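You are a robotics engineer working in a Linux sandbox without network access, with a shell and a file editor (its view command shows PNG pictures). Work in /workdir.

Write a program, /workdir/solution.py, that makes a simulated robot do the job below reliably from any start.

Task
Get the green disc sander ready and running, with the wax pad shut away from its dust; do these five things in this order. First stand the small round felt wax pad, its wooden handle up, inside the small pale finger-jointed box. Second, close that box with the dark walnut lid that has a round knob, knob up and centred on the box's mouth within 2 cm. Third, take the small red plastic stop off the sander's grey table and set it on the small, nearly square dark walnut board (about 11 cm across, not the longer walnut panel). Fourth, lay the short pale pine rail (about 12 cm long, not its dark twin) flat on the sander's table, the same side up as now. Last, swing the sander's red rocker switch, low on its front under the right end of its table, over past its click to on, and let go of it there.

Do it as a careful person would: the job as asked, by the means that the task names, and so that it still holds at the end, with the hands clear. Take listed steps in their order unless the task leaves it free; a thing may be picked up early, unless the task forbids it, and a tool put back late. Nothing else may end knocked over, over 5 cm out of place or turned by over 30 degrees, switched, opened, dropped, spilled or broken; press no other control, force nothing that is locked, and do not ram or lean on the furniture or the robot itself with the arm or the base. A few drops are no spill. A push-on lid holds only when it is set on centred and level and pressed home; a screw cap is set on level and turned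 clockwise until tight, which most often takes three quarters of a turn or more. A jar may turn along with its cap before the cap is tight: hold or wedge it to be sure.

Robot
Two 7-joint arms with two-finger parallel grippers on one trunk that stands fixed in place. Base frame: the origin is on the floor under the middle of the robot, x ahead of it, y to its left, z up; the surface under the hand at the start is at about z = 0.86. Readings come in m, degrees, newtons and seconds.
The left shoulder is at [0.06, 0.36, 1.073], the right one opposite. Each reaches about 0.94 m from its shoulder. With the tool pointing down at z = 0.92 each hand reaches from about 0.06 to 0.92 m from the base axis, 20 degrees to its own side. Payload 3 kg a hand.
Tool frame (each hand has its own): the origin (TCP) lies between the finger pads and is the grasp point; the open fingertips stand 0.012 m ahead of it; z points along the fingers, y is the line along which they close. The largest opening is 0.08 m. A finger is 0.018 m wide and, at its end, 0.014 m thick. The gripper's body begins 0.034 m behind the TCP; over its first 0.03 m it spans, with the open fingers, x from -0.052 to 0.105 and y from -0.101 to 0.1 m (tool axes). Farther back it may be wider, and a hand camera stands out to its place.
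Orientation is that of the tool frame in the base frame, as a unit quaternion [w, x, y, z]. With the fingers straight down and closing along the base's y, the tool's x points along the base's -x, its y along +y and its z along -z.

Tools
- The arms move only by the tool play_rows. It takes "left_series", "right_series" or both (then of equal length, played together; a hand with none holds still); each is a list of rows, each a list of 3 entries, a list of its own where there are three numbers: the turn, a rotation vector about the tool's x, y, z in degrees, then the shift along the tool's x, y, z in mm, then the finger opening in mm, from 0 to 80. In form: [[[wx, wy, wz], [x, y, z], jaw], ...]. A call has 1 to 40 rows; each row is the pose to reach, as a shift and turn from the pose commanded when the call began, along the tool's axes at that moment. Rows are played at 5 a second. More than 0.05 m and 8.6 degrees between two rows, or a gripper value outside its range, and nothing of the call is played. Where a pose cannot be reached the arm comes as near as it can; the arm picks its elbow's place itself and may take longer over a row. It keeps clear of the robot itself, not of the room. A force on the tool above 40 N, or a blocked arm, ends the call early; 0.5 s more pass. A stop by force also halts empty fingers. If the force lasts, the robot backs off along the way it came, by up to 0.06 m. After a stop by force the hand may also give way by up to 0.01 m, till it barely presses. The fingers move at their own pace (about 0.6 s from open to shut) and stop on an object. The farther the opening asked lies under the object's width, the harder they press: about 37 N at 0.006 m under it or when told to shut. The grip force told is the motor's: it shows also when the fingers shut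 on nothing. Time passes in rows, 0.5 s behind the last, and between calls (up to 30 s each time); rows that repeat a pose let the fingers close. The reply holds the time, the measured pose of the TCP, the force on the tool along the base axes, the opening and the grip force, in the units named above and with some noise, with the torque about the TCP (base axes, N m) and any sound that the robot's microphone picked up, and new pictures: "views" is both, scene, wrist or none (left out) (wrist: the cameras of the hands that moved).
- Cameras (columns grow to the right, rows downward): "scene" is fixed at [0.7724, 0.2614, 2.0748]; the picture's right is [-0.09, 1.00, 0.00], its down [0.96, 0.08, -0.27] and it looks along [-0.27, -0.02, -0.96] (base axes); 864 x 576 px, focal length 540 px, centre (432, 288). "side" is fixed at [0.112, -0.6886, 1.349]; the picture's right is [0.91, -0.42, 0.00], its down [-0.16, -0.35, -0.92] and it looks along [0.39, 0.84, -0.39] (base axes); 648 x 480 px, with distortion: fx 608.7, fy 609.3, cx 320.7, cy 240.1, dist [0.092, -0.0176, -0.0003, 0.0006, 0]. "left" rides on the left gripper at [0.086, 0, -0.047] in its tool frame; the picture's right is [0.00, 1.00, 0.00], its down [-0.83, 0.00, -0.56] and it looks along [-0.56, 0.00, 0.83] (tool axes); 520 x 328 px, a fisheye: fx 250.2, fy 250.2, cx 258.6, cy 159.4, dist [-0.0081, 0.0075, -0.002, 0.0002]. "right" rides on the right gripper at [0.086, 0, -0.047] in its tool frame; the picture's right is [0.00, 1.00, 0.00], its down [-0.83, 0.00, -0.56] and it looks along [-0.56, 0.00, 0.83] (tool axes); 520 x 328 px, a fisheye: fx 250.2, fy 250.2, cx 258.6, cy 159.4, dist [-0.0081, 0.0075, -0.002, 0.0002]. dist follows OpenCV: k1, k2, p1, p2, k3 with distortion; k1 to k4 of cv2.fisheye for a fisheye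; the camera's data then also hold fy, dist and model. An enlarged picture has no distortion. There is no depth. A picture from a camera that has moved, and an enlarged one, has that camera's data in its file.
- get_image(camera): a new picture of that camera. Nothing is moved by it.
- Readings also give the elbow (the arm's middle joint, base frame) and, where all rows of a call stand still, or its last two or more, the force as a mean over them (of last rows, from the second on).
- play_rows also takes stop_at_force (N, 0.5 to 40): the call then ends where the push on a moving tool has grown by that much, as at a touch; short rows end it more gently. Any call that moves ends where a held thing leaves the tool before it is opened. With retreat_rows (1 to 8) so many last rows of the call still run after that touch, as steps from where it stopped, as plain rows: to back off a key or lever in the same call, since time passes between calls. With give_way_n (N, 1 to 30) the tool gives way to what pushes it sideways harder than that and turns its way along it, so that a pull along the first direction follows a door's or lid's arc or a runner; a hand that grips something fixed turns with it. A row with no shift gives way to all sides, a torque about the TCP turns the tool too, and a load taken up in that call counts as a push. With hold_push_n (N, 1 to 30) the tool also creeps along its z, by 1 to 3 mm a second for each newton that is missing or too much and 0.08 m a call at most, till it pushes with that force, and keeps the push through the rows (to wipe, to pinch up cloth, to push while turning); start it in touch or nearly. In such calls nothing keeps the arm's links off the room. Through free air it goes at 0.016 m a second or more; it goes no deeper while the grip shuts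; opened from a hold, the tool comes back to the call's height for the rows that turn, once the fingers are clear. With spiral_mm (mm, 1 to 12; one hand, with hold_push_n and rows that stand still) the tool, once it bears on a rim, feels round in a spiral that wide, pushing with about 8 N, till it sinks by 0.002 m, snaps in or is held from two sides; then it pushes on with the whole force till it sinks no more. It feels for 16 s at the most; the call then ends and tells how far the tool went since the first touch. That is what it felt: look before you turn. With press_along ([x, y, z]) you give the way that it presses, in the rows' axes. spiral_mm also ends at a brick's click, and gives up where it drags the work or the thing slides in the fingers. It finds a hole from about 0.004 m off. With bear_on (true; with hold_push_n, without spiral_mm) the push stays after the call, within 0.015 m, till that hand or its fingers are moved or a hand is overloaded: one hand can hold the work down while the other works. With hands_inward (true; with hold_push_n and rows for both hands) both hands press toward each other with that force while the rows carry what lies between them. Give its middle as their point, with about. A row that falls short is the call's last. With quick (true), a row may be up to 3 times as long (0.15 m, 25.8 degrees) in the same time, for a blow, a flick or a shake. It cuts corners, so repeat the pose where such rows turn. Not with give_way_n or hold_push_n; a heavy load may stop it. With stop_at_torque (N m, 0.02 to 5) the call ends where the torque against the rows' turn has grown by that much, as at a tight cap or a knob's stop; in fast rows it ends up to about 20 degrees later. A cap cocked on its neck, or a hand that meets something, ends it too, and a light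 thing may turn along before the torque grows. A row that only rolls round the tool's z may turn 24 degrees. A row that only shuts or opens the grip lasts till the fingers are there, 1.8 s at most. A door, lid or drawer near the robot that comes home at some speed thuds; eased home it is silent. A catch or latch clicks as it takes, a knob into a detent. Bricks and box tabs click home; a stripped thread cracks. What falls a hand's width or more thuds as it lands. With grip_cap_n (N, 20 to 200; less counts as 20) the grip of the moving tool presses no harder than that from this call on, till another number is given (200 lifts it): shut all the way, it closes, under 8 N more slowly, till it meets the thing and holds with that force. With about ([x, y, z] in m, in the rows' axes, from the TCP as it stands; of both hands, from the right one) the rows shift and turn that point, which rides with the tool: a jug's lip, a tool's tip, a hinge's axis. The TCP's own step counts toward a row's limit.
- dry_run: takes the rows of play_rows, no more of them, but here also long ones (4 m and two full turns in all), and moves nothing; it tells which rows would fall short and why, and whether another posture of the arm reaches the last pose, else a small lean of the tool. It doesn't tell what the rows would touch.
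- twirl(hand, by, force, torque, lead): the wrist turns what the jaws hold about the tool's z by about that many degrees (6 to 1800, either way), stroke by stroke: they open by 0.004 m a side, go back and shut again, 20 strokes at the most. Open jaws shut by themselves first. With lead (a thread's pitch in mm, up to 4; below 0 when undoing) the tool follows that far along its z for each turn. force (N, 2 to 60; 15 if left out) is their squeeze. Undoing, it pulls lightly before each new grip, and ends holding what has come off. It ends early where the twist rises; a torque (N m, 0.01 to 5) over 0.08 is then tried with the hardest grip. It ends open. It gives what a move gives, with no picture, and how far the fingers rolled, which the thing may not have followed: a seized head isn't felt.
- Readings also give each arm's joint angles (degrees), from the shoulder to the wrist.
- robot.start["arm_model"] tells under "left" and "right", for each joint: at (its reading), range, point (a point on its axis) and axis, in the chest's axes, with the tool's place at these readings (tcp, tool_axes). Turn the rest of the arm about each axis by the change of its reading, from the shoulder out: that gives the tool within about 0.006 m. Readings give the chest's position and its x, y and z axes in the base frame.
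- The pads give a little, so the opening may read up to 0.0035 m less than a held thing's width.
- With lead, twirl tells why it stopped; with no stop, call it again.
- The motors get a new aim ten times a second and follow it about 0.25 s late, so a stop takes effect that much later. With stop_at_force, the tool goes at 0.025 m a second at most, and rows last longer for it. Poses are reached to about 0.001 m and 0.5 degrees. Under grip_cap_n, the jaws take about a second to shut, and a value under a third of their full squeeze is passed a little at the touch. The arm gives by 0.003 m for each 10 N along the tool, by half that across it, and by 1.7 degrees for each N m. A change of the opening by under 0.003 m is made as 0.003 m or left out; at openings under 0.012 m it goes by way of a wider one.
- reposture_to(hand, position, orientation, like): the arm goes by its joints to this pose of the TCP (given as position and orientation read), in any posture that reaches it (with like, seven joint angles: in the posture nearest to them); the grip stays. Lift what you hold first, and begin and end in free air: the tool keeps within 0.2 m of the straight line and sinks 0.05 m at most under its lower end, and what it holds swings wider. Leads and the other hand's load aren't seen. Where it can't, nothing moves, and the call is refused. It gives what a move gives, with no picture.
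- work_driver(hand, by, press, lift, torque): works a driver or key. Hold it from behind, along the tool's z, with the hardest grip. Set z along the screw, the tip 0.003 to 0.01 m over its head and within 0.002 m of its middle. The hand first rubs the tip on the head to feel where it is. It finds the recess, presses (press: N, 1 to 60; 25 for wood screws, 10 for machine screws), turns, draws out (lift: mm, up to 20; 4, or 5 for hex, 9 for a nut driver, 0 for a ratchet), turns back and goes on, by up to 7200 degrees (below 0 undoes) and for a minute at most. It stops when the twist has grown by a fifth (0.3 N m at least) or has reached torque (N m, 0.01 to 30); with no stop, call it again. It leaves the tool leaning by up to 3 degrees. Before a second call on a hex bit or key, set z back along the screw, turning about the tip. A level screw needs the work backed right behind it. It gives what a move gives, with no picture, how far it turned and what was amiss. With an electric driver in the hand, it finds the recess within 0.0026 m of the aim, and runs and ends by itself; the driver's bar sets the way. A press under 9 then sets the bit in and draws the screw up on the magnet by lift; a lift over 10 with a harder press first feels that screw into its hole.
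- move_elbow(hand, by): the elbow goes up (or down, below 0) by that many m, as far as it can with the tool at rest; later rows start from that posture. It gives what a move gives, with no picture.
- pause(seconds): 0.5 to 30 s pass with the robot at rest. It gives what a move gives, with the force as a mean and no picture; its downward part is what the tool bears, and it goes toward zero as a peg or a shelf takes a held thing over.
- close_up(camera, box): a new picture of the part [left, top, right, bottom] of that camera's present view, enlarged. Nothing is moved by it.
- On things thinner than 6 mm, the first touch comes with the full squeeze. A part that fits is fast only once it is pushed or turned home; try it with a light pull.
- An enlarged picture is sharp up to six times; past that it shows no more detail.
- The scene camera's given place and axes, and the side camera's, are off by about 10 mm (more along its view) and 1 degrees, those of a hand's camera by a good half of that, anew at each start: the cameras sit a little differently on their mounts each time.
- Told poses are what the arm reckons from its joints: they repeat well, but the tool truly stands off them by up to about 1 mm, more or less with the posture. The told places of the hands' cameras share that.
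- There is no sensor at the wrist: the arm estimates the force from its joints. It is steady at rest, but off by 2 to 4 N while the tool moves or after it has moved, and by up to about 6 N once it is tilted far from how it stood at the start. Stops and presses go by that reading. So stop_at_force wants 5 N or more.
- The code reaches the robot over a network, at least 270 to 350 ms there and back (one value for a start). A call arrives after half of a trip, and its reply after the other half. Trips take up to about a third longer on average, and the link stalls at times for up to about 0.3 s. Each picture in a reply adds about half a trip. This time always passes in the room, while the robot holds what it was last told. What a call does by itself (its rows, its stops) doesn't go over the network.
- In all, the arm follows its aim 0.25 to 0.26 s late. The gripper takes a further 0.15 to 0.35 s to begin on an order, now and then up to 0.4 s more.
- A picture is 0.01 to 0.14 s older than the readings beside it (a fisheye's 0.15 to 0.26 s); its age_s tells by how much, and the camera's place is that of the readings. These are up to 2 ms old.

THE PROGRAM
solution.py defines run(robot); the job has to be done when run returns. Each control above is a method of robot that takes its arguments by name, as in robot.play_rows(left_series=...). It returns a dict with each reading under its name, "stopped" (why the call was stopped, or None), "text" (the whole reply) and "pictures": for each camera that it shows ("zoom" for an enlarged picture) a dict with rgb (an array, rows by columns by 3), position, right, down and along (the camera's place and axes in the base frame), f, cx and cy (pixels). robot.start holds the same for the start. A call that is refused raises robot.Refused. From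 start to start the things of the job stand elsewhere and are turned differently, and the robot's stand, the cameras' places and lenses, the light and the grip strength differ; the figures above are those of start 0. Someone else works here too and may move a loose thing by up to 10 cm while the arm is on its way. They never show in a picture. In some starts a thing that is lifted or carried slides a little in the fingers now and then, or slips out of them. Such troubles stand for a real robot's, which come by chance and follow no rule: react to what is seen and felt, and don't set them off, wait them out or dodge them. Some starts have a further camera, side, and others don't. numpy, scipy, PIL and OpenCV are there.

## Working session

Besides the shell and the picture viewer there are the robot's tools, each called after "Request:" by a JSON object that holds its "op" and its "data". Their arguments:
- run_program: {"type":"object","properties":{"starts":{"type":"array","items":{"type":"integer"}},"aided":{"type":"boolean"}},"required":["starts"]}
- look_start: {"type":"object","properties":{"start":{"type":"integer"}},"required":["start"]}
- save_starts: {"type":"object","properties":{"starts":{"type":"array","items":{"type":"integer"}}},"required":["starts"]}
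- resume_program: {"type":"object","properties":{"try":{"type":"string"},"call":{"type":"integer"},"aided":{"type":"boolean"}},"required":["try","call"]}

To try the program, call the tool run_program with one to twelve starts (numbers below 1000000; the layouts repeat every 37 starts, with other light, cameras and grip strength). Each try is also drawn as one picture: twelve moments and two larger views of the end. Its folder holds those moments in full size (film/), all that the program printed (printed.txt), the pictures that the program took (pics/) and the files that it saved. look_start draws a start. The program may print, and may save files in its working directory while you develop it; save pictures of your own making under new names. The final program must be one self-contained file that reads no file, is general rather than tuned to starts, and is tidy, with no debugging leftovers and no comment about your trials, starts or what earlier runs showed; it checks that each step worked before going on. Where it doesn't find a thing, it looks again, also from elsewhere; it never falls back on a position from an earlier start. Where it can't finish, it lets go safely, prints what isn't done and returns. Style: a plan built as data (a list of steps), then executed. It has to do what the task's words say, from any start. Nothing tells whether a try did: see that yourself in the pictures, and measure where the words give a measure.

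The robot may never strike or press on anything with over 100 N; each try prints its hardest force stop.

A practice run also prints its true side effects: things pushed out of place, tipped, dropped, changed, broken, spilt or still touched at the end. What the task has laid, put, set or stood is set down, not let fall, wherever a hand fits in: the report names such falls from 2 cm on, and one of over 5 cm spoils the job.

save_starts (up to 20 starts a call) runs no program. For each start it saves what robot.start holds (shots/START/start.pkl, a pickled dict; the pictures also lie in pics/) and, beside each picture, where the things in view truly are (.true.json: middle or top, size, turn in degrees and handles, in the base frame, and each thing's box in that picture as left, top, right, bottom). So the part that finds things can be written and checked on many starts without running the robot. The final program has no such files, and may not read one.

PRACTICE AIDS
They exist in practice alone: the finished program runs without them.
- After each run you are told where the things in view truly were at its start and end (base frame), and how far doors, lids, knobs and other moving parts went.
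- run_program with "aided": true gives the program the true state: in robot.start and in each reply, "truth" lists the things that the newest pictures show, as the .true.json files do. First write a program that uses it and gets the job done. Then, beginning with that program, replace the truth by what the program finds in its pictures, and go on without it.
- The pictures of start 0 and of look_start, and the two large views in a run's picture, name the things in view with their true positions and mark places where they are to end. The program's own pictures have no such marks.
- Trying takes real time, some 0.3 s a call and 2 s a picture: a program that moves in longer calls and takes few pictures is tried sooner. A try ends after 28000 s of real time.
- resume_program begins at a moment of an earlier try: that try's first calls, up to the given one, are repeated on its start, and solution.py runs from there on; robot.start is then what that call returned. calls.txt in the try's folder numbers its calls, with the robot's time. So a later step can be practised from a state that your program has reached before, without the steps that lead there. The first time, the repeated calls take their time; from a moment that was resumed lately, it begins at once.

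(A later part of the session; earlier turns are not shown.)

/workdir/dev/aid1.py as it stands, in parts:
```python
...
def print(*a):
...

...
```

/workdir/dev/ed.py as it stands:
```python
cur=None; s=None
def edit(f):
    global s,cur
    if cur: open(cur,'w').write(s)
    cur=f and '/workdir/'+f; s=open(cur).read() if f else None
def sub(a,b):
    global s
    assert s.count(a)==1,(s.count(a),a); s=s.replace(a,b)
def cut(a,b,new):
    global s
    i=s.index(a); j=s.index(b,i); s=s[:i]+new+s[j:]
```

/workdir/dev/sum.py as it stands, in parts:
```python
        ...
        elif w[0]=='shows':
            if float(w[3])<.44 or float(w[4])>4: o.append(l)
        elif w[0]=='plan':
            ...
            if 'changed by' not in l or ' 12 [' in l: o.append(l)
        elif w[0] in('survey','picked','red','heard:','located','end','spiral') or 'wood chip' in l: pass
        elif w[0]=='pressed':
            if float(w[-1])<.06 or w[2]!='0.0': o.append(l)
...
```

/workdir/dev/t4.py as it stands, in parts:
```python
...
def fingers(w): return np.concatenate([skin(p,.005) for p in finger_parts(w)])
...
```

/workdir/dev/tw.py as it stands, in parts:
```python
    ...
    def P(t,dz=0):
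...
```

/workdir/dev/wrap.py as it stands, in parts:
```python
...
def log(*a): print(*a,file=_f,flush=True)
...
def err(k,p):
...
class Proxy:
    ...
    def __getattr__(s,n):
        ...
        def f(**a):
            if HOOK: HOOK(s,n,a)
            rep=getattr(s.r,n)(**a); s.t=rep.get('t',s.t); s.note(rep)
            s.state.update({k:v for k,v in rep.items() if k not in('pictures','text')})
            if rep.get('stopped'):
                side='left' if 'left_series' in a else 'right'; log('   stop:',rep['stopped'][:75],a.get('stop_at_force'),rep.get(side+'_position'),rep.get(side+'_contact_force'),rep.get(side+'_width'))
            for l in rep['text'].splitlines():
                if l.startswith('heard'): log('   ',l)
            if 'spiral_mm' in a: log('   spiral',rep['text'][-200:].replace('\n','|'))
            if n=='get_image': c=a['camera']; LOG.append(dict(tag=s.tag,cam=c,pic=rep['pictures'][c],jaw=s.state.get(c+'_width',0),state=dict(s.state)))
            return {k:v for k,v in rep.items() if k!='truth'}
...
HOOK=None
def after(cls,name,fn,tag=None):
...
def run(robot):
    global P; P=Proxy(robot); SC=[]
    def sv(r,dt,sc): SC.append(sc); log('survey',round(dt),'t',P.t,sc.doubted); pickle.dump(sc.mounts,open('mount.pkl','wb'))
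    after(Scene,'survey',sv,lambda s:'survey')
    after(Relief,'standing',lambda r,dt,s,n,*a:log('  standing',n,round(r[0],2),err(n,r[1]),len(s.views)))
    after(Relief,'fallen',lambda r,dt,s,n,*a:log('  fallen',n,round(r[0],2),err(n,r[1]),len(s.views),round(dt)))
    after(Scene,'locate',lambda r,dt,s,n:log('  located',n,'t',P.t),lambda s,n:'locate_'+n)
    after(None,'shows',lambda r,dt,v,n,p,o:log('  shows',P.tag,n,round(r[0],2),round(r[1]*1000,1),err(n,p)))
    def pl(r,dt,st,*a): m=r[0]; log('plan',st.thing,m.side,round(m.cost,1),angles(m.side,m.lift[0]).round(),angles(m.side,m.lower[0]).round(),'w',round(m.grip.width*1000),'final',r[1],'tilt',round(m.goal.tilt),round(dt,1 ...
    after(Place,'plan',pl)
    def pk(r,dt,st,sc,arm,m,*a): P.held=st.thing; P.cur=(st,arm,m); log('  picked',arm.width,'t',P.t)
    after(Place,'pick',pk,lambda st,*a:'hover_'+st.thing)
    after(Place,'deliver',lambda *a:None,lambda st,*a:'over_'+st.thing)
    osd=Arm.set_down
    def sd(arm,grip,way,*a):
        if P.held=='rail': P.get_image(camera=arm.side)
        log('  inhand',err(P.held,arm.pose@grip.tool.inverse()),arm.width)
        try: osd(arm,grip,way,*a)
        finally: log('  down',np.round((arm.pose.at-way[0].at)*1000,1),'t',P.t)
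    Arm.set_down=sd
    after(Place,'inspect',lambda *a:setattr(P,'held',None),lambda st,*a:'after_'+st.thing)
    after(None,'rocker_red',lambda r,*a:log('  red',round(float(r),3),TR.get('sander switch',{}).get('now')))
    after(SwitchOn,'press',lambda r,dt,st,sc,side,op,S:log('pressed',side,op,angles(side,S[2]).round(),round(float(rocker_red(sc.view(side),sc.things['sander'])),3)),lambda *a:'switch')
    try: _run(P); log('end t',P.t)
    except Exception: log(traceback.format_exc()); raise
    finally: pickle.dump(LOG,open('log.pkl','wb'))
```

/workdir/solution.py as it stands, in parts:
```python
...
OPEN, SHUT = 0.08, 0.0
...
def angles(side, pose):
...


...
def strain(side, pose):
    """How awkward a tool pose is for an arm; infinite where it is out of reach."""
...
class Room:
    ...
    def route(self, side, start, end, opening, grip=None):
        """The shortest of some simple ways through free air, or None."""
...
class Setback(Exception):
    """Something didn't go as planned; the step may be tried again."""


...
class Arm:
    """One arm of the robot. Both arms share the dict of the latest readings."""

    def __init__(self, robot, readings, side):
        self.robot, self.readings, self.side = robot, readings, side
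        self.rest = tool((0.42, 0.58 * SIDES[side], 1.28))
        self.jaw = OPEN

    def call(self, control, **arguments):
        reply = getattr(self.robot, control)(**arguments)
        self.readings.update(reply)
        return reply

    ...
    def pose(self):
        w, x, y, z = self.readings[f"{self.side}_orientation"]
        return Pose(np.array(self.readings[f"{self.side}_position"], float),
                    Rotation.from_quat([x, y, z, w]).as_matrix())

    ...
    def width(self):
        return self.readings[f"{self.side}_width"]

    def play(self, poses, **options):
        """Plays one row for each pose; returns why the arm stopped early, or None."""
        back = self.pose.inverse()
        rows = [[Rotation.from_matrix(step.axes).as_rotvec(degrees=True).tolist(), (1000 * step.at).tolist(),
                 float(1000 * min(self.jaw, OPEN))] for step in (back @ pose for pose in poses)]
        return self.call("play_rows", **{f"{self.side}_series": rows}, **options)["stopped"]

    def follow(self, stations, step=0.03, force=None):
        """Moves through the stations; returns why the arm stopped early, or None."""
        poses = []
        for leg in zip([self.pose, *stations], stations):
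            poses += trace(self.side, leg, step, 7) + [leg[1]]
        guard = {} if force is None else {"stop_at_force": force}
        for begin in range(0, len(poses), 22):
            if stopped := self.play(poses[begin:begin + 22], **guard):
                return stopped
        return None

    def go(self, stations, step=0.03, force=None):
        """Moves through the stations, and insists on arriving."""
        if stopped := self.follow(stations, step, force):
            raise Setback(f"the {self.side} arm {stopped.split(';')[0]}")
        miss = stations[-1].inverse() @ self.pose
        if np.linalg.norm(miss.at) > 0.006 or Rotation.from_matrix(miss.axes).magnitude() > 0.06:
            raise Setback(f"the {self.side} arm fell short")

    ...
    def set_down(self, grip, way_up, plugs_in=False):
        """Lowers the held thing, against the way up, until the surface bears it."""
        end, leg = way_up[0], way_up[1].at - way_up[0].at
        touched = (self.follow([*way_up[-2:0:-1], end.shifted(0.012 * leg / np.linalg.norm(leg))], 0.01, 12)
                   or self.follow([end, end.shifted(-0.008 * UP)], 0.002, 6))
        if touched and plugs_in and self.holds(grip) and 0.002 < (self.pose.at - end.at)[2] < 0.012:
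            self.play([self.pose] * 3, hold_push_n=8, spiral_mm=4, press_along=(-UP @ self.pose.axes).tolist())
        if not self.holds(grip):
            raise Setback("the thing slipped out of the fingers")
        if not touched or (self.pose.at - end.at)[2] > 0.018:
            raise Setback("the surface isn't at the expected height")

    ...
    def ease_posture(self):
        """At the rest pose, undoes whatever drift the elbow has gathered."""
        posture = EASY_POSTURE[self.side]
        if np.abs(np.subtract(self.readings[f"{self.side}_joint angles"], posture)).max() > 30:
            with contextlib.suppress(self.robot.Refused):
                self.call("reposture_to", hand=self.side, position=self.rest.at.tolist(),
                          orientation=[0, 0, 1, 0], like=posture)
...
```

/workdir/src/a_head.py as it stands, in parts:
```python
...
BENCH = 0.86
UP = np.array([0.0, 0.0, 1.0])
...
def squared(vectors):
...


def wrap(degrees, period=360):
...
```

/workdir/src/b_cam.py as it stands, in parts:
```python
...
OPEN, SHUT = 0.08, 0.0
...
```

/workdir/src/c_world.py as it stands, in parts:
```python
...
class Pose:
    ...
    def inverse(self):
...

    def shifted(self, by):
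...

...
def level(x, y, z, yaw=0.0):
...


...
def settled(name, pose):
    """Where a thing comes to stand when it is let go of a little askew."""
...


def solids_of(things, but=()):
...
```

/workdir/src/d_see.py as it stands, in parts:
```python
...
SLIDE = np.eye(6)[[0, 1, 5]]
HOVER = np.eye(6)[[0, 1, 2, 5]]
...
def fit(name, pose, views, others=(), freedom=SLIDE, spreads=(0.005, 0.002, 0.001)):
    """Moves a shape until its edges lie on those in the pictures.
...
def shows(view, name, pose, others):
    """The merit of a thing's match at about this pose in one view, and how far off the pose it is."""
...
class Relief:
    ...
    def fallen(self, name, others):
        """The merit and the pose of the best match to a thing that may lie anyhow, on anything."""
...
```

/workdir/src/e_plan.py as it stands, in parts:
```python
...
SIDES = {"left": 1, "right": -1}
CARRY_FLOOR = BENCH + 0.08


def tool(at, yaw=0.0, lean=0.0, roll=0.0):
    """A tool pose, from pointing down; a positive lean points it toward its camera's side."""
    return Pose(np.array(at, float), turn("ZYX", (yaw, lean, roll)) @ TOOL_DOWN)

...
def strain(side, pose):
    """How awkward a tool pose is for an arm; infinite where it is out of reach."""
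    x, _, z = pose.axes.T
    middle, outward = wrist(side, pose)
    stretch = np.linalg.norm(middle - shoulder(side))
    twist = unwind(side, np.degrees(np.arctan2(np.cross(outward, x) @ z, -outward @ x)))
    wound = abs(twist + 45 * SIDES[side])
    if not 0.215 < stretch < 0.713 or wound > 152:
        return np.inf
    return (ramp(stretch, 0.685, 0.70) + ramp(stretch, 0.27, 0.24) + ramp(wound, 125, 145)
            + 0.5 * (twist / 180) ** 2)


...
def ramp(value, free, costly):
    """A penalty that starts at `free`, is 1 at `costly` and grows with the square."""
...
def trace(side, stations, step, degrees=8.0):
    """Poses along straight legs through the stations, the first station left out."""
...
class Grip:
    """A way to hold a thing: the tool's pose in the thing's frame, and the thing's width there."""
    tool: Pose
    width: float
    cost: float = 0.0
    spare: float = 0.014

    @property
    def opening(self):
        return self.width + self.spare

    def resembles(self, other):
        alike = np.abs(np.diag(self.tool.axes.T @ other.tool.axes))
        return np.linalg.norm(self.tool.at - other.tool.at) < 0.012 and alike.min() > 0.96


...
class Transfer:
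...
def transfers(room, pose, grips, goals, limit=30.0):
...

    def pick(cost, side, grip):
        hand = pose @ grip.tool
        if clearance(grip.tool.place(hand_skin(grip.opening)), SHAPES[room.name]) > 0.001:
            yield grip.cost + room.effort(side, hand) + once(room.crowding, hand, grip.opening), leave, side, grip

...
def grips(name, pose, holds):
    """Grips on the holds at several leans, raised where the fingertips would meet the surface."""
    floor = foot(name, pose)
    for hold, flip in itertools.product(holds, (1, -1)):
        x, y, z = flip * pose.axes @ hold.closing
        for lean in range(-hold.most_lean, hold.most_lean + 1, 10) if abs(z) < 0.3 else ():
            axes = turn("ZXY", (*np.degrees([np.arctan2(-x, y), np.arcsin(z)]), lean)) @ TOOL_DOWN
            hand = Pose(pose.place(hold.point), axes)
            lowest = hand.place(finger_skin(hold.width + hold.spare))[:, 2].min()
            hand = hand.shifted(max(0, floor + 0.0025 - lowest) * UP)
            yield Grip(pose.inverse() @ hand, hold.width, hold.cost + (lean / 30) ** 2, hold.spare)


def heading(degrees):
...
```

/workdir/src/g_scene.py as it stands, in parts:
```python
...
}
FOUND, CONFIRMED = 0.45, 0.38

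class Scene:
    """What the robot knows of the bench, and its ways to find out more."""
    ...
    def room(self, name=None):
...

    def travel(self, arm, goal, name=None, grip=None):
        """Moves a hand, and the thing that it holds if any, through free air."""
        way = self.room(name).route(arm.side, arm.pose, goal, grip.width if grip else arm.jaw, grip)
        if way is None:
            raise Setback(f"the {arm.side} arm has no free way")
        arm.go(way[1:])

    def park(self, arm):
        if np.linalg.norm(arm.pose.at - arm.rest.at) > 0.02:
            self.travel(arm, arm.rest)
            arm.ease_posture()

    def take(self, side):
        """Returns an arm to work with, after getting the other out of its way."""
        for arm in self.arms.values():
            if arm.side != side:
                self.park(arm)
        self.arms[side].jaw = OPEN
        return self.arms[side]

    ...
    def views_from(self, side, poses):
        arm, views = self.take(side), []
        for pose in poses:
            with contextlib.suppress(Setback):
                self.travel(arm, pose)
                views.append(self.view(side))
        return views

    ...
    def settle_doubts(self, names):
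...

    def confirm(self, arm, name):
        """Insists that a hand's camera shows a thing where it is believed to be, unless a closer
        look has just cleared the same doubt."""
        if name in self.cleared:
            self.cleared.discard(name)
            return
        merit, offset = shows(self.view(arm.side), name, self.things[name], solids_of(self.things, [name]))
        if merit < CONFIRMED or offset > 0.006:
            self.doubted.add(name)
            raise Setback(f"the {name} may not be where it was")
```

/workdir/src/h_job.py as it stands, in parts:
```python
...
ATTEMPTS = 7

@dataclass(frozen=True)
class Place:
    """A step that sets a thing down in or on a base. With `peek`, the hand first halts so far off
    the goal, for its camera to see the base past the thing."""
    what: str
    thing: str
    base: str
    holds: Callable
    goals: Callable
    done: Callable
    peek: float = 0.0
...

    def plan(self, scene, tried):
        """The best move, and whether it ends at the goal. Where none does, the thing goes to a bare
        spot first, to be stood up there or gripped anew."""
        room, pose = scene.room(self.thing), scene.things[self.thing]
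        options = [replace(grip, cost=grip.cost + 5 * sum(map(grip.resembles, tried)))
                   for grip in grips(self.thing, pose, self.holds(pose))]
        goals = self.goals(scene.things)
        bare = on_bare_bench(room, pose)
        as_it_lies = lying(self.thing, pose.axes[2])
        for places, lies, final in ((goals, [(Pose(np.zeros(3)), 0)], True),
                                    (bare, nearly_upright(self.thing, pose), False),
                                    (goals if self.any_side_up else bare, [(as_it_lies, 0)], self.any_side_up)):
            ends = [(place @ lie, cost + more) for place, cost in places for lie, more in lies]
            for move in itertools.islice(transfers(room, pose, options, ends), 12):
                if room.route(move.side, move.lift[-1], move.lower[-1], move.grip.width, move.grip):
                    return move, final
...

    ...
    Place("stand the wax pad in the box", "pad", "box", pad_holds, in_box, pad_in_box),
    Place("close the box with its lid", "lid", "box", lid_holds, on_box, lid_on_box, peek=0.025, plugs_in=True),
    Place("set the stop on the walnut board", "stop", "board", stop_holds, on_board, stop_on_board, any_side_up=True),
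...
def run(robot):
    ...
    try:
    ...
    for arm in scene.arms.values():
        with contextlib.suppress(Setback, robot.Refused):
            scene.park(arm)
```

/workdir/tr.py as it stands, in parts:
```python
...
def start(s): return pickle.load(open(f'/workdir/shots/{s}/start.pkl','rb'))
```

Request:
{"op": "resume_program", "data": {"try": "013_start30", "call": 55, "aided": true}}

```text
start 30: the program ran to its end; ended at 299 s after 92 calls; force stops 0; side effects: box lid is still touched; picture: runs/020_start30/film.png
truly, at the start (base frame, m): felt wax pad middle [0.507, 0.1, 0.885], turned 1.0 degrees; finger-jointed box top [0.7, 0.16, 0.865], turned -90.0 degrees; walnut box lid middle [0.338, 0.027, 0.877], turned -90.0 degrees; box mouth top [0.7, 0.16, 0.916], turned -90.0 degrees; red rail stop middle [0.766, 0.335, 0.985], turned -130.0 degrees; walnut blank middle [0.843, 0.646, 0.868], turned 50.0 degrees; pegged pine rail middle [0.682, 0.56, 0.871], turned -153.0 degrees; sander table top [0.746, 0.39, 0.97], turned -90.0 degrees; sander switch middle [0.793, 0.269, 0.908], turned to -11.0 degrees (shut -11.0, open 11.0); carver power button middle [0.555, 0.022, 0.911], slid to -0.0 (shut 0.0, open 0.002); head down button middle [0.532, -0.022, 0.911], slid to -0.0 (shut 0.0, open 0.002); head up button middle [0.575, -0.022, 0.911], slid to -0.0 (shut 0.0, open 0.002); carriage back button middle [0.532, -0.063, 0.911], slid to -0.0 (shut 0.0, open 0.002); carriage forward button middle [0.575, -0.063, 0.911], slid to -0.0 (shut 0.0, open 0.002); gantry return button middle [0.532, -0.104, 0.911], slid to -0.0 (shut 0.0, open 0.002); gantry away button middle [0.575, -0.104, 0.911], slid to -0.0 (shut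 0.0, open 0.002)
truly, at the end (base frame, m): felt wax pad middle [0.702, 0.156, 0.89], turned 6.0 degrees; walnut box lid middle [0.701, 0.158, 0.945], turned -95.0 degrees; box mouth top [0.701, 0.156, 0.916], turned -95.0 degrees; red rail stop middle [0.766, 0.335, 0.985], turned -130.0 degrees; walnut blank middle [0.843, 0.646, 0.868], turned 50.0 degrees; pegged pine rail middle [0.682, 0.56, 0.871], turned -153.0 degrees; sander table top [0.746, 0.39, 0.97], turned -90.0 degrees; sander switch middle [0.793, 0.269, 0.908], turned to -11.0 degrees (shut -11.0, open 11.0); finger-jointed box middle [0.701, 0.156, 0.89], turned -95.0 degrees; carver cord middle [0.739, 0.001, 0.868]; carver power button middle [0.555, 0.022, 0.911], slid to -0.0 (shut 0.0, open 0.002); wax tin lid middle [0.57, 0.31, 0.883], turned -80.0 degrees; wax tin middle [0.57, 0.31, 0.872], turned -80.0 degrees; head up button middle [0.575, -0.022, 0.911], slid to -0.0 (shut 0.0, open 0.002); carver plug middle [0.79, -0.078, 0.928], turned 180.0 degrees; head down button middle [0.532, -0.022, 0.911], slid to -0.0 (shut 0.0, open 0.002)
truly, parts that move: sander switch turns from -11 (shut) to 11 (open) degrees: -11 at the start, -11 to -11 on the way, -11 at the end; carver power button slides from 0 (shut) to 2 (open) mm: -0 at the start, -0 to -0 on the way, -0 at the end; head down button slides from 0 (shut) to 2 (open) mm: -0 at the start, -0 to -0 on the way, -0 at the end; head up button slides from 0 (shut) to 2 (open) mm: -0 at the start, -0 to -0 on the way, -0 at the end; carriage back button slides from 0 (shut) to 2 (open) mm: -0 at the start, -0 to -0 on the way, -0 at the end; carriage forward button slides from 0 (shut) to 2 (open) mm: -0 at the start, -0 to -0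 on the way, -0 at the end; gantry return button slides from 0 (shut) to 2 (open) mm: -0 at the start, -0 to -0 on the way, -0 at the end; gantry away button slides from 0 (shut) to 2 (open) mm: -0 at the start, -0 to -0 on the way, -0 at the end
(0, 0, 0) [0.0] box moved [0. 0.] 0.0 lid tilt 0 12
(2, 0, 0) [2.7, 0.0] box moved [ 2. -1.] 0.0 lid tilt 0 12
(0, 2, 0) [3.2, -0.1] box moved [1. 2.] 0.0 lid tilt 0 12
(-2, -2, 0) [3.9, -0.1] box moved [-1. -4.] 0.0 lid tilt 0 12
(1.5, 1.5, 2) [4.0, 0.0] box moved [2. 1.] 2.0 lid tilt 1 12
(0, 0, -2.5) [4.2, 4.2, 0.2] box moved [ 1. -1.] -3.0 lid tilt 0 13
(3.5, 0, 0) [2.7, 2.4, 2.4] box moved [-1. -1.] 0.0 lid tilt 3 13
(0, -3.5, 0) [2.2, 2.6, 0.0] box moved [ 0. -4.] 0.0 lid tilt 1 12
(3, 3, -2) [4.5, 4.0, 2.4] box moved [-1.  2.] -2.0 lid tilt 2 12
(-1, 1, 1) [0.2] box moved [-1.  0.] 0.0 lid tilt 1 12
(5, 0, 0) [4.2, 2.9, 2.7] box moved [-1. -2.] 0.0 lid tilt 2 12
(0, 5, 0) [4.5, 4.3, 0.3] box moved [0. 4.] -2.0 lid tilt 2 12
```

```bash
cd /workdir; tail -4 runs/013_start31/calls.txt; cat src/[a-g]_*.py > solution.py; cat >> solution.py <<'E'
def run(robot):
    show=lambda t:print('\n'.join(l for l in t.splitlines() if not l.startswith(('left','chest'))))
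    show(robot.start['text'])
    sc=Scene(robot); arm=sc.arms['right']
    print(angles('right',arm.pose),strain('right',arm.pose))
    way=sc.room().route('right',arm.pose,arm.rest,OPEN); print(way and [w.at.round(3) for w in way])
    arm.play([arm.pose]*2); show(arm.readings['text'])
    try: sc.park(arm)
    except Exception as e: print('EXC',e)
    show(arm.readings['text'])
E
```

```text
56 139.8 s play_rows
57 140.1 s get_image
58 145.0 s play_rows
59 146.4 s play_rows
```

Request:
{"op": "resume_program", "data": {"try": "013_start31", "call": 59}}

```text
start 31: the program ran to its end; ended at 149 s after 3 calls; force stops 0; side effects: none; picture: runs/021_start31/film.png
truly, at the start (base frame, m): felt wax pad middle [0.411, 0.288, 0.885], turned -121.0 degrees; finger-jointed box top [0.7, 0.16, 0.865], turned -90.0 degrees; walnut box lid middle [0.443, 0.013, 0.877], turned -90.0 degrees; box mouth top [0.7, 0.16, 0.916], turned -90.0 degrees; red rail stop middle [0.728, 0.351, 0.985], turned 118.0 degrees; walnut blank middle [0.805, 0.596, 0.868], turned -32.0 degrees; pegged pine rail middle [0.643, 0.566, 0.871], turned -180.0 degrees; sander table top [0.746, 0.39, 0.97], turned -90.0 degrees; sander switch middle [0.793, 0.269, 0.908], turned to -11.0 degrees (shut -11.0, open 11.0); head down button middle [0.532, -0.022, 0.911], slid to -0.0 (shut 0.0, open 0.002); carriage back button middle [0.532, -0.063, 0.911], slid to -0.0 (shut 0.0, open 0.002); head up button middle [0.575, -0.022, 0.911], slid to -0.0 (shut 0.0, open 0.002); carriage forward button middle [0.575, -0.063, 0.911], slid to -0.0 (shut 0.0, open 0.002); carver power button middle [0.555, 0.022, 0.911], slid to -0.0 (shut 0.0, open 0.002); gantry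 return button middle [0.532, -0.104, 0.911], slid to -0.0 (shut 0.0, open 0.002); gantry away button middle [0.575, -0.104, 0.911], slid to -0.0 (shut 0.0, open 0.002)
truly, at the end (base frame, m): felt wax pad middle [0.349, 0.326, 0.885], turned -115.0 degrees; finger-jointed box top [0.7, 0.16, 0.865], turned -90.0 degrees; walnut box lid middle [0.443, 0.013, 0.877], turned -90.0 degrees; box mouth top [0.7, 0.16, 0.916], turned -90.0 degrees; red rail stop middle [0.728, 0.351, 0.985], turned 118.0 degrees; walnut blank middle [0.805, 0.596, 0.868], turned -32.0 degrees; pegged pine rail middle [0.643, 0.566, 0.871], turned -180.0 degrees; sander table top [0.746, 0.39, 0.97], turned -90.0 degrees; sander switch middle [0.793, 0.269, 0.908], turned to -11.0 degrees (shut -11.0, open 11.0); wax tin lid middle [0.57, 0.31, 0.883], turned -80.0 degrees; wax tin middle [0.57, 0.31, 0.872], turned -80.0 degrees; oil dish middle [0.56, 0.68, 0.875], turned -82.0 degrees; pegged walnut rail middle [0.602, 0.465, 0.871], turned 7.0 degrees
truly, parts that move: sander switch turns from -11 (shut) to 11 (open) degrees: -11 at the start, -11 to -11 on the way, -11 at the end; head down button slides from 0 (shut) to 2 (open) mm: -0 at the start, -0 to -0 on the way, -0 at the end; carriage back button slides from 0 (shut) to 2 (open) mm: -0 at the start, -0 to -0 on the way, -0 at the end; head up button slides from 0 (shut) to 2 (open) mm: -0 at the start, -0 to -0 on the way, -0 at the end; carriage forward button slides from 0 (shut) to 2 (open) mm: -0 at the start, -0 to -0 on the way, -0 at the end; carver power button slides from 0 (shut) to 2 (open) mm: -0 at the start, -0 to -0 on the way, -0 at the end; gantry return button slides from 0 (shut) to 2 (open) mm: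 -0 at the start, -0 to -0 on the way, -0 at the end; gantry away button slides from 0 (shut) to 2 (open) mm: -0 at the start, -0 to -0 on the way, -0 at the end
t: 146.1
right_position: [0.2324, 0.3143, 1.0765]
right_orientation: [-0.046, -0.595, 0.802, -0.036]
right_contact_force: [0.3, 0.4, -0.4]
right_torque: [-0.05, 0.04, 0.09]
right_width: 0.0801
right_finger_force: 0.1
right_joint angles: [42.3, 43.7, 53.6, 68.3, -32.1, 89.9, 18.0]
right_elbow: [0.2031, -0.1401, 1.2681]
right hand out of reach, approached as far as the arm can: row 1 (row 1: the arm would meet the other arm; short by 0.027 m and 2.0 degrees)
right joints allow a turn about the tool's z of: [40.0, 0.0]
[73.13296227  6.69299391 -0.17318681] 9.822871690195366e-05
[array([0.232, 0.314, 1.076]), array([ 0.42, -0.58,  1.28])]
t: 147.3
right_position: [0.2322, 0.3146, 1.076]
right_orientation: [-0.046, -0.595, 0.802, -0.036]
right_contact_force: [-0.2, 0.5, -0.5]
right_mean force: [-0.19, 0.36, -0.35]
right_torque: [-0.16, -0.14, 0.04]
right_width: 0.0801
right_finger_force: 0.1
right_joint angles: [42.4, 43.8, 53.6, 68.2, -32.1, 89.9, 18.0]
right_elbow: [0.203, -0.1399, 1.267]
right joints allow a turn about the tool's z of: [40.0, 0.0]
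EXC row 1 steps farther than a row can; nothing moved
t: 148.4
right_position: [0.2321, 0.3146, 1.076]
right_orientation: [-0.046, -0.595, 0.802, -0.036]
right_contact_force: [-0.1, 0.3, -0.3]
right_torque: [-0.14, -0.13, 0.03]
right_width: 0.0801
right_finger_force: 0.1
right_joint angles: [42.4, 43.8, 53.6, 68.2, -32.1, 89.9, 18.0]
right_elbow: [0.203, -0.1399, 1.267]
right hand out of reach, approached as far as the arm can: row 1 (row 1: the arm would meet the other arm; short by 0.029 m and 2.0 degrees)
right joints allow a turn about the tool's z of: [40.0, 0.0]
```

```bash
cd /workdir; cat > src/f_arm.py <<'E'

# ---------------------------------------------------------------- the arms

class Setback(Exception):
    """Something didn't go as planned; the step may be tried again."""


EASY_POSTURE = {"left": [-3, -25, -21, 112, -9, 92, -23], "right": [-6, -25, -19, 112, -8, 92, -24]}


class Arm:
    """One arm of the robot. Both arms share the dict of the latest readings.

    `grip` tells how the hand has taken hold of a thing, and `way_up` how it gets back into free
    air while it is down among the things."""

    def __init__(self, robot, readings, side):
        self.robot, self.readings, self.side = robot, readings, side
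        self.rest = tool((0.42, 0.58 * SIDES[side], 1.28))
        self.jaw, self.grip, self.way_up = OPEN, None, []

    @property
    def pose(self):
        w, x, y, z = self.readings[f"{self.side}_orientation"]
        return Pose(np.array(self.readings[f"{self.side}_position"], float),
                    Rotation.from_quat([x, y, z, w]).as_matrix())

    @property
    def width(self):
        return self.readings[f"{self.side}_width"]

    @property
    def holding(self):
        return self.grip is not None and 0.6 * self.grip.width < self.width < self.grip.width + 0.004

    def heard(self, sound):
        return any(line.startswith("heard") and sound in line for line in self.readings["text"].splitlines())

    def is_at(self, pose, metres=0.006, degrees=3.5):
        miss = pose.inverse() @ self.pose
        return np.linalg.norm(miss.at) < metres and Rotation.from_matrix(miss.axes).magnitude() < np.radians(degrees)

    def call(self, control, **arguments):
        """Calls one of the robot's controls; returns why the arm stopped early, or None."""
        try:
            self.readings.update(getattr(self.robot, control)(**arguments))
        except self.robot.Refused as refusal:
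            return f"was refused a move: {refusal}"
        return self.readings["stopped"]

    def play(self, poses, **options):
        """Plays one row for each pose; returns why the arm stopped early, or None."""
        back = self.pose.inverse()
        rows = [[Rotation.from_matrix(step.axes).as_rotvec(degrees=True).tolist(), (1000 * step.at).tolist(),
                 float(1000 * min(self.jaw, OPEN))] for step in (back @ pose for pose in poses)]
        return self.call("play_rows", **{f"{self.side}_series": rows}, **options)

    def follow(self, stations, step=0.03, force=None):
        """Moves through the stations; returns why the arm stopped early, or None."""
        poses = []
        for leg in zip([self.pose, *stations], stations):
            poses += trace(self.side, leg, step, 7) + [leg[1]]
        guard = {} if force is None else {"stop_at_force": force}
        for begin in range(0, len(poses), 22):
            if stopped := self.play(poses[begin:begin + 22], **guard):
                return stopped.split(";")[0]
            if not self.is_at(poses[begin:begin + 22][-1], 0.015, 6):
                return "fell short"
        return None

    def go(self, stations, step=0.03, force=None):
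        """Moves through the stations, and insists on arriving."""
        stopped = self.follow(stations, step, force)
        if stopped or not self.is_at(stations[-1]):
            raise Setback(f"the {self.side} arm {stopped or 'fell short'}")

    def retrace(self, stations):
        """Goes back along a way from wherever on it the hand got stuck."""
        poses = [stations[0], *trace(self.side, stations, 0.03)]
        reached = np.argmin([np.linalg.norm(pose.at - self.pose.at) for pose in poses])
        self.follow(poses[max(reached - 1, 0)::-1])

    def set_jaw(self, opening):
        self.jaw = opening
        self.play([self.pose] * 3)

    def grasp(self, grip, way_up):
        """Comes down against the way up and closes the fingers."""
        self.set_jaw(grip.opening)
        self.way_up = way_up
        self.go(way_up[-2::-1], 0.01, 12)
        self.grip = grip
        self.set_jaw(SHUT)
        if not self.holding:
            raise Setback(f"the fingers missed the {grip.thing}")

    def set_down(self, way_up):
        """Lowers the held thing, against the way up, until the surface bears it."""
        self.way_up = way_up
        end, leg = way_up[0], way_up[1].at - way_up[0].at
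        touched = (self.follow([*way_up[:0:-1], end.shifted(0.012 * leg / np.linalg.norm(leg))], 0.01, 12)
                   or self.follow([end, end.shifted(-0.008 * UP)], 0.002, 6))
        if not self.holding:
            raise Setback(f"the {self.grip.thing} slipped out of the fingers")
        if not touched or not self.is_at(end, 0.018):
            raise Setback("the surface isn't at the expected height")

    def rub_in(self, end):
        """Moves the held thing round in small circles, lightly pressed, until it has sunk to the
        height of the end pose. Tells whether it has."""
        for radius in (0.003, 0.005):
            if self.pose.at[2] > end.at[2] + 0.001:
                middle = self.pose.shifted(-0.001 * UP)
                self.play([middle, *(middle.shifted(radius * heading(yaw)) for yaw in range(0, 361, 36)), middle])
                self.follow([end.shifted(-0.008 * UP)], 0.002, 6)
        return self.pose.at[2] < end.at[2] + 0.001

    def withdraw(self):
        """Rises into free air, unless it is there."""
        ahead = [station for station in self.way_up[1:] if station.at[2] > self.pose.at[2] - 0.002]
        if ahead:
            self.go(ahead, 0.01)
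        self.way_up = []

    def let_go(self):
        grip, self.grip = self.grip, None
        if grip:
            self.set_jaw(grip.opening)
        self.withdraw()

    def ease_posture(self):
        """At the rest pose, undoes whatever drift the elbow has gathered."""
        posture = EASY_POSTURE[self.side]
        if np.abs(np.subtract(self.readings[f"{self.side}_joint angles"], posture)).max() > 30:
            self.call("reposture_to", hand=self.side, position=self.rest.at.tolist(), orientation=[0, 0, 1, 0],
                      like=posture)
E
python3 - <<'E'
exec(open('/workdir/dev/ed.py').read())
edit('src/e_plan.py')
sub('''CARRY_FLOOR = BENCH + 0.08
''','''CARRY_FLOOR = BENCH + 0.08

# Points along the left arm while it is parked; the right one is its mirror image.
PARKED_ARM = np.array([(0.06, 0.36, 0.9), (0.06, 0.36, 1.07), (0.03, 0.36, 1.23), (0.0, 0.37, 1.39),
                       (0.17, 0.46, 1.44), (0.34, 0.54, 1.49), (0.42, 0.58, 1.35)])
''')
sub('''    if not 0.215 < stretch < 0.713 or wound > 152:
        return np.inf
    return (ramp(stretch, 0.685, 0.70) + ramp(stretch, 0.27, 0.24) + ramp(wound, 125, 145)
            + 0.5 * (twist / 180) ** 2)
''','''    other = PARKED_ARM * (1, -SIDES[side], 1)
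    apart = np.sqrt(min(squared(other - point).min() for point in (pose.at - 0.09 * z, middle)))
    if not 0.215 < stretch < 0.713 or wound > 152 or apart < 0.25:
        return np.inf
    return (ramp(stretch, 0.685, 0.70) + ramp(stretch, 0.27, 0.24) + ramp(wound, 125, 145)
            + ramp(apart, 0.32, 0.28) + 0.5 * (twist / 180) ** 2)
''')
sub('''    """A way to hold a thing: the tool's pose in the thing's frame, and the thing's width there."""
    tool: Pose
''','''    """A way to hold a thing: the tool's pose in the thing's frame, and the thing's width there."""
    thing: str
    tool: Pose
''')
sub("yield Grip(pose.inverse() @ hand,","yield Grip(name, pose.inverse() @ hand,")
edit('src/g_scene.py')
sub("FOUND, CONFIRMED = 0.45, 0.38","""
# The least merits for a thing to count as found, as still there, and as there past a held thing.
FOUND, CONFIRMED, GLIMPSED = 0.45, 0.38, 0.22""")
cut("    def travel(","    def park(",'''    def travel(self, arm, goal):
        """Moves a hand, and the thing that it holds if any, through free air."""
        arm.withdraw()
        grip = arm.grip
        way = self.room(grip and grip.thing).route(arm.side, arm.pose, goal, grip.width if grip else arm.jaw, grip)
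        if way is None:
            raise Setback(f"the {arm.side} arm has no free way")
        try:
            arm.go(way[1:])
        except Setback:
            if grip is None or arm.holding:
                arm.retrace(way)
            raise

''')
sub('''        self.arms[side].jaw = OPEN
        return''','''        self.arms[side].withdraw()
        self.arms[side].jaw = OPEN
        return''')
s=s[:s.index("    def confirm(")]+'''    def confirm(self, view, name, least=CONFIRMED):
        """Insists that a view shows a thing where it is believed to be, unless a closer look has
        just cleared the same doubt."""
        if name in self.cleared:
            self.cleared.discard(name)
            return
        merit, offset = shows(view, name, self.things[name], solids_of(self.things, [name]))
        if merit < least or offset > 0.006:
            self.doubted.add(name)
            raise Setback(f"the {name} may not be where it was")
'''
edit('src/h_job.py')
cut('''    """A step that sets a thing down in or on a base. With''','''    def plan(''','''    """A step that sets a thing down in or on a base."""
    what: str
    thing: str
    base: str
    holds: Callable
    goals: Callable
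    done: Callable
    any_side_up: bool = False

    def perform(self, scene):
        set_down, failed = False, []
        for _ in range(ATTEMPTS):
            try:
                scene.settle_doubts(["sander", self.base, self.thing])
                if set_down and self.done(scene.things):
                    return True
                set_down = False
                move, final = self.plan(scene, failed)
                arm = scene.take(move.side)
                self.pick(scene, arm, move, failed)
                self.deliver(scene, arm, move, final, failed)
                set_down = final
                self.inspect(scene, arm, move)
            except Setback as setback:
                print(f"{self.what}: {setback}")
        return not scene.doubted & {self.thing, self.base} and self.done(scene.things)

''')
sub("def plan(self, scene, tried)","def plan(self, scene, failed)")
sub("5 * sum(map(grip.resembles, tried))","2 * sum(map(grip.resembles, failed)) ** 2")
cut("    def pick(","@dataclass(frozen=True)\nclass SwitchOn",'''    def pick(self, scene, arm, move, failed):
        scene.travel(arm, move.lift[-1])
        scene.confirm(scene.view(arm.side), self.thing)
        try:
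            arm.grasp(move.grip, move.lift)
        except Setback:
            failed.append(move.grip)
            scene.doubted.add(self.thing)
            arm.let_go()
            raise

    def deliver(self, scene, arm, move, final, failed):
        """Carries the held thing to its goal and sets it down; failing that, takes it back."""
        scene.doubted.add(self.thing)
        scene.cleared.discard(self.thing)
        try:
            if final:
                self.put(scene, arm, move)
            else:
                scene.travel(arm, move.lower[-1])
                arm.set_down(move.lower)
        except Setback:
            failed.append(move.grip)
            if arm.way_up and arm.way_up is not move.lift:
                scene.doubted.add(self.base)
            self.take_back(scene, arm, move)
            raise
        x, y, _ = arm.pose.at - arm.way_up[0].at
        scene.things[self.thing] = settled(self.thing, move.goal).shifted([x, y, 0])
        arm.let_go()

    def put(self, scene, arm, move):
        scene.travel(arm, move.lower[-1])
        if self.base != "sander":
            scene.things[self.thing] = arm.pose @ move.grip.tool.inverse()
            scene.confirm(scene.view(arm.side), self.base, GLIMPSED)
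        arm.set_down(move.lower)

    def take_back(self, scene, arm, move):
        """Empties the hand after a setback, and notes where to look for the thing."""
        try:
            if not arm.holding:
                raise Setback("the hand is empty")
            scene.travel(arm, move.lift[-1])
            arm.set_down(move.lift)
            scene.things[self.thing] = move.lift[0] @ move.grip.tool.inverse()
        except Setback:
            arm.way_up = arm.way_up or [arm.pose, arm.pose.shifted(0.03 * UP)]
            if arm.holding:
                arm.follow([arm.pose.shifted(-0.3 * UP)], 0.004, 8)
            x, y, _ = arm.pose.at
            scene.things[self.thing] = level(x, y, BENCH)
            scene.fallen.add(self.thing)
        arm.let_go()

    def inspect(self, scene, arm, move):
        if move.goal.tilt > 5:
            scene.fallen.add(self.thing)
            return
        arm.jaw = OPEN
        arm.go([arm.pose.shifted(0.02 * UP)])
        scene.confirm(scene.view(arm.side), self.thing)
        scene.doubted.discard(self.thing)


class Cover(Place):
    """A step that sets a lid on a box, into whose mouth its underside fits closely."""

    def put(self, scene, arm, move):
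        for _ in range(2):
            way_up = self.line_up(scene, arm, move)
            arm.set_down(way_up)
            if arm.rub_in(way_up[0]):
                break
        if not arm.holding:
            raise Setback(f"the {self.thing} slipped out of the fingers")

    def line_up(self, scene, arm, move):
        """Halts beside the goal, where the camera sees the box past the lid, and returns the way up
        from the pose that fits the one to the other, however the lid has slid in the fingers."""
        def sharpened(name, guesses, freedom, least):
            others = solids_of(scene.things, [name])
            pose, support = max((fit(name, guess, [view], others, freedom, (0.0035, 0.0015, 0.001))
                                 for guess in guesses), key=lambda found: found[1])
            return pose if support > least else guesses[0]

        over = move.lower[-1]
        scene.travel(arm, over.shifted(-0.025 * over.axes[:, 0] * (1, 1, 0)))
        view, held = scene.view(arm.side), arm.pose @ move.grip.tool.inverse()
        lid = sharpened(self.thing, [held.shifted(-slid * UP) for slid in np.arange(0, 0.013, 0.002)], HOVER, 0.62)
        scene.things[self.thing] = lid
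        scene.confirm(view, self.base, GLIMPSED)
        scene.things[self.base] = sharpened(self.base, [scene.things[self.base]], SLIDE, 0.42)
        goal = min((goal for goal, _ in self.goals(scene.things)), key=lambda goal: abs(wrap(goal.yaw - lid.yaw)))
        hand = goal @ lid.inverse() @ arm.pose
        return [Pose(station.at + (hand.at - move.lower[0].at) * (1, 1, 0), hand.axes) for station in move.lower]


''')
sub('''    Place("close the box with its lid", "lid", "box", lid_holds, on_box, lid_on_box, peek=0.025, plugs_in=True),''','''    Cover("close the box with its lid", "lid", "box", lid_holds, on_box, lid_on_box),''')
sub('''        with contextlib.suppress(Setback, robot.Refused):
            scene.park(arm)''','''        with contextlib.suppress(Setback):
            scene.park(arm)''')
edit('dev/wrap.py')
cut("    osd=Arm.set_down","    after(Place,'inspect'",'''    osd=Arm.set_down
    def sd(arm,way):
        if P.held=='rail': P.get_image(camera=arm.side)
        log('  inhand',err(P.held,arm.pose@arm.grip.tool.inverse()),arm.width)
        try: osd(arm,way)
        finally: log('  down',np.round((arm.pose.at-way[0].at)*1000,1),'t',P.t)
    Arm.set_down=sd
    after(Arm,'rub_in',lambda r,dt,arm,end:log('  rubbed',r,round((arm.pose.at-end.at)[2]*1000,1)))
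    after(Cover,'line_up',lambda r,dt,st,sc,arm,m:log('  lineup lid',err('lid',sc.things['lid']),'box',err('box',sc.things['box']),'shift',np.round((r[0].at-m.lower[0].at)*1000,1)))
''')
sub("            if 'spiral_mm' in a: log('   spiral',rep['text'][-200:].replace('\\n','|'))","            for l in rep['text'].splitlines():\n                if 'out of reach' in l: log('   SHORT',l[:170])")
edit(None)
E
sed -n '/class SwitchOn/,$p' src/h_job.py; cat dev/t5.py
```

```text
class SwitchOn:
    """A step that pushes the sander's rocker over."""
    what: str

    def perform(self, scene):
        for attempt in range(3):
            try:
                scene.settle_doubts(["sander"])
                options = list(itertools.islice(presses(scene.room(), scene.things["sander"]), 2))
                if not options:
                    raise Setback("the switch is out of reach")
                self.press(scene, *options[attempt % len(options)])
                return True
            except Setback as setback:
                print(f"{self.what}: {setback}")
                scene.doubted.add("sander")
        return False

    def press(self, scene, side, opening, stations):
        away, near, touching = stations
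        arm, sander = scene.take(side), scene.things["sander"]
        scene.travel(arm, away)
        arm.set_jaw(opening)
        red_before, clicked = rocker_red(scene.view(side), sander), False
        try:
            arm.go([near], 0.01, 12)
            for depth in np.arange(0.001, 0.012, 0.002):
                stopped = arm.follow([touching.shifted(depth * sander.axes[:, 0])], 0.002, 12)
                clicked = arm.heard("click")
                if clicked or stopped:
                    break
            arm.follow([near], 0.004)
        finally:
            arm.follow([away], 0.01)
        if not clicked and rocker_red(scene.view(side), sander) < red_before + 0.05:
            raise Setback("the rocker has not gone over")


PLAN = [
    Place("stand the wax pad in the box", "pad", "box", pad_holds, in_box, pad_in_box),
    Cover("close the box with its lid", "lid", "box", lid_holds, on_box, lid_on_box),
    Place("set the stop on the walnut board", "stop", "board", stop_holds, on_board, stop_on_board, any_side_up=True),
    Place("lay the pine rail on the sander's table", "rail", "sander", rail_holds, on_table, rail_on_table),
    SwitchOn("switch the sander on"),
]


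def run(robot):
    scene, steps = Scene(robot), list(PLAN)
    try:
        scene.survey()
        while steps and steps[0].perform(scene):
            print(f"Done: {steps.pop(0).what}")
    except (Setback, robot.Refused) as trouble:
        print(f"Giving up: {trouble}")
    for step in steps:
        print(f"Not done: {step.what}")
    for arm in scene.arms.values():
        with contextlib.suppress(Setback):
            scene.park(arm)
exec(open('/workdir/dev/lib.py').read()); exec(open('/workdir/dev/tw.py').read())
for s in map(int,sys.argv[1:]):
    th=things_from_truth(truth(s)); o=f'{s:2d}'
    for name,gr,goal in (('pad',pad_holds,in_box),('lid',lid_holds,on_box),('stop',stop_holds,on_board),('rail',rail_holds,on_table)):
        t=time.time(); room=Room(th,Clutter(),name); G=goal(th)
        p=next(transfers(room,th[name],list(grips(name,th[name],gr(th[name]))),G),None)
        if p is None: o+=f' | {name} NONE {time.time()-t:.1f}s'; th[name]=G[0][0]; continue
        a=angles(p.side,p.lift[0]);b=angles(p.side,p.lower[0])
        r=room.route(p.side,p.lift[-1],p.lower[-1],p.grip.width,p.grip)
        if name=='stop' or r is None or p.cost>4: o+=f' | {name} {p.side[0]} c{p.cost:.1f} y{a[0]:.0f}>{b[0]:.0f} l{a[1]:.0f} w{len(p.lift)}{len(p.lower)} r{r and len(r)} {time.time()-t:.1f}s'
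        if name=='stop': q=th['sander'].inverse()@th['stop']; o+=f' at{np.round(q.at[:2]*1000)} {q.yaw:.0f} w{p.grip.width*1000:.0f}'
        th[name]=p.goal
    print(o,flush=True)
```

```bash
cd /workdir; python3 - <<'E'
exec(open('/workdir/dev/ed.py').read())
edit('src/f_arm.py')
sub('''            if not self.is_at(poses[begin:begin + 22][-1], 0.015, 6):
                return "fell short"
''','''            if self.grip and not self.holding:
                return f"lost the {self.grip.thing}"
            if not self.is_at(poses[begin:begin + 22][-1], 0.015, 6):
                return FELL_SHORT
''')
sub("{stopped or 'fell short'}","{stopped or FELL_SHORT}")
sub('''EASY_POSTURE = {''','''FELL_SHORT = "fell short"
EASY_POSTURE = {''')
sub('''        if ahead:
            self.go(ahead, 0.01)
        self.way_up = []
''','''        if (stopped := self.follow(ahead, 0.01)) not in (None, FELL_SHORT):
            raise Setback(f"the {self.side} arm {stopped}")
        self.way_up = []
''')
edit('dev/wrap.py')
sub('''            if HOOK: HOOK(s,n,a)
            rep=getattr(s.r,n)(**a);''','''            rep=(HOOK and HOOK(s,n,a)) or getattr(s.r,n)(**a);''')
edit('dev/sum.py')
sub("'spiral')","'spiral','lineup')")
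sub("        elif w[0]=='pressed':","        elif w[0]=='rubbed':\n            if w[1]!='True': o.append(l)\n        elif w[0]=='pressed':")
sub("if float(w[3])<.44 or","if float(w[3])<(.27 if 'over' in w[1] else .4) or")
edit(None)
E
cat src/[a-y]_*.py dev/wrap.py > solution.py; (OMP_NUM_THREADS=1 python3 dev/t5.py $(seq 0 18) > /tmp/a.txt & OMP_NUM_THREADS=1 python3 dev/t5.py $(seq 19 36) > /tmp/b.txt; wait); cat /tmp/a.txt /tmp/b.txt
```

```text
 0 | stop l c6.0 y-3>5 l-30 w22 r3 0.6s at[17. 30.] -103 w36
 1 | stop l c0.2 y-11>17 l-10 w22 r2 0.2s at[-31.  66.] 79 w32
 2 | stop l c3.9 y47>-10 l-30 w22 r3 0.5s at[  5. -41.] -133 w28
 3 | stop l c0.5 y-31>-19 l-20 w22 r3 0.2s at[-33.  31.] -121 w32
 4 | stop l c3.5 y-177>-193 l30 w22 r3 0.8s at[-19.  83.] -177 w28
 5 | stop l c3.2 y-186>-172 l40 w22 r3 0.4s at[16.  7.] -6 w28
 6 | stop l c0.3 y20>8 l-10 w22 r3 0.2s at[-23.  23.] 20 w28
 7 | stop l c5.7 y16>-26 l-30 w32 r3 0.6s at[24. 58.] 16 w28
 8 | stop l c0.2 y22>12 l-10 w22 r3 0.2s at[-29.  40.] -158 w28
 9 | stop l c0.5 y29>17 l-20 w22 r3 0.4s at[-31. -73.] -151 w28
10 | stop l c11.5 y-184>105 l40 w22 r3 1.3s at[ 22. -15.] -114 w40
11 | stop l c13.7 y-180>96 l40 w22 r3 1.1s at[27.  1.] 110 w40
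12 | stop l c2.1 y-21>-12 l-20 w22 r2 0.3s at[20. 72.] 69 w32
13 | stop l c8.9 y-47>-20 l-30 w32 r2 0.7s at[32. 82.] 123 w33
14 | pad r c5.3 y180>156 l20 w32 r4 2.9s | stop l c7.6 y-155>-175 l40 w32 r3 0.7s at[12. 30.] -145 w33
15 | stop l c12.1 y-164>106 l30 w22 r3 1.1s at[16. 36.] 126 w40
16 | stop l c0.5 y9>3 l-20 w22 r3 0.2s at[-21.  53.] -171 w28
17 | stop l c0.2 y-60>-48 l0 w22 r3 0.2s at[-8. 80.] -150 w32
18 | stop l c3.7 y-29>-3 l-20 w22 r3 0.4s at[ 6. 64.] -29 w28
19 | stop l c3.3 y-20>-4 l-30 w22 r3 0.3s at[17. 10.] -20 w28
20 | stop l c7.5 y31>22 l-30 w32 r3 0.9s at[ 13. -35.] -49 w36
21 | stop l c18.6 y-180>-177 l40 w32 r3 0.7s at[ 30. -35.] -60 w42
22 | stop l c0.1 y-40>-20 l-10 w22 r2 0.1s at[-1. 55.] 50 w32
23 | stop l c3.9 y-50>-28 l-20 w22 r2 0.3s at[22. 83.] -150 w36
24 | stop l c0.6 y-29>-12 l-20 w22 r4 0.3s at[-25.   8.] -29 w28
25 | stop l c3.4 y-15>-3 l-30 w22 r3 0.3s at[21. 72.] -15 w28
26 | stop l c0.5 y-0>1 l-20 w22 r3 0.2s at[-25. -13.] -180 w28
27 | pad l c5.2 y-150>-159 l20 w22 r2 2.0s | stop l c0.6 y-47>2 l-20 w22 r2 0.2s at[-23.  68.] 43 w32
28 | stop l c0.5 y27>3 l-20 w22 r3 0.2s at[ -3. -53.] -63 w32
29 | pad l c5.4 y-180>-157 l20 w32 r4 2.3s | stop l c0.0 y5>2 l0 w22 r3 0.2s at[-1. 87.] 5 w28
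30 | stop l c10.8 y20>-10 l-30 w22 r3 1.1s at[ 18. -55.] -130 w40 | rail l c5.0 y-153>-104 l30 w32 r3 0.7s
31 | stop l c0.1 y28>28 l0 w22 r4 0.3s at[-20. -39.] 118 w32
32 | stop l c0.0 y-35>-31 l0 w22 r2 0.1s at[-26.  78.] -35 w28
33 | stop l c0.4 y11>6 l-10 w22 r3 0.2s at[  2. -57.] 11 w28
34 | stop l c0.1 y-25>-3 l-10 w22 r3 0.2s at[-26. -46.] -25 w28
35 | stop l c0.6 y15>-19 l-20 w22 r4 0.3s at[ 7. 26.] 105 w32
36 | stop l c7.4 y-180>-141 l40 w32 r3 0.8s at[27. -1.] 180 w28
```

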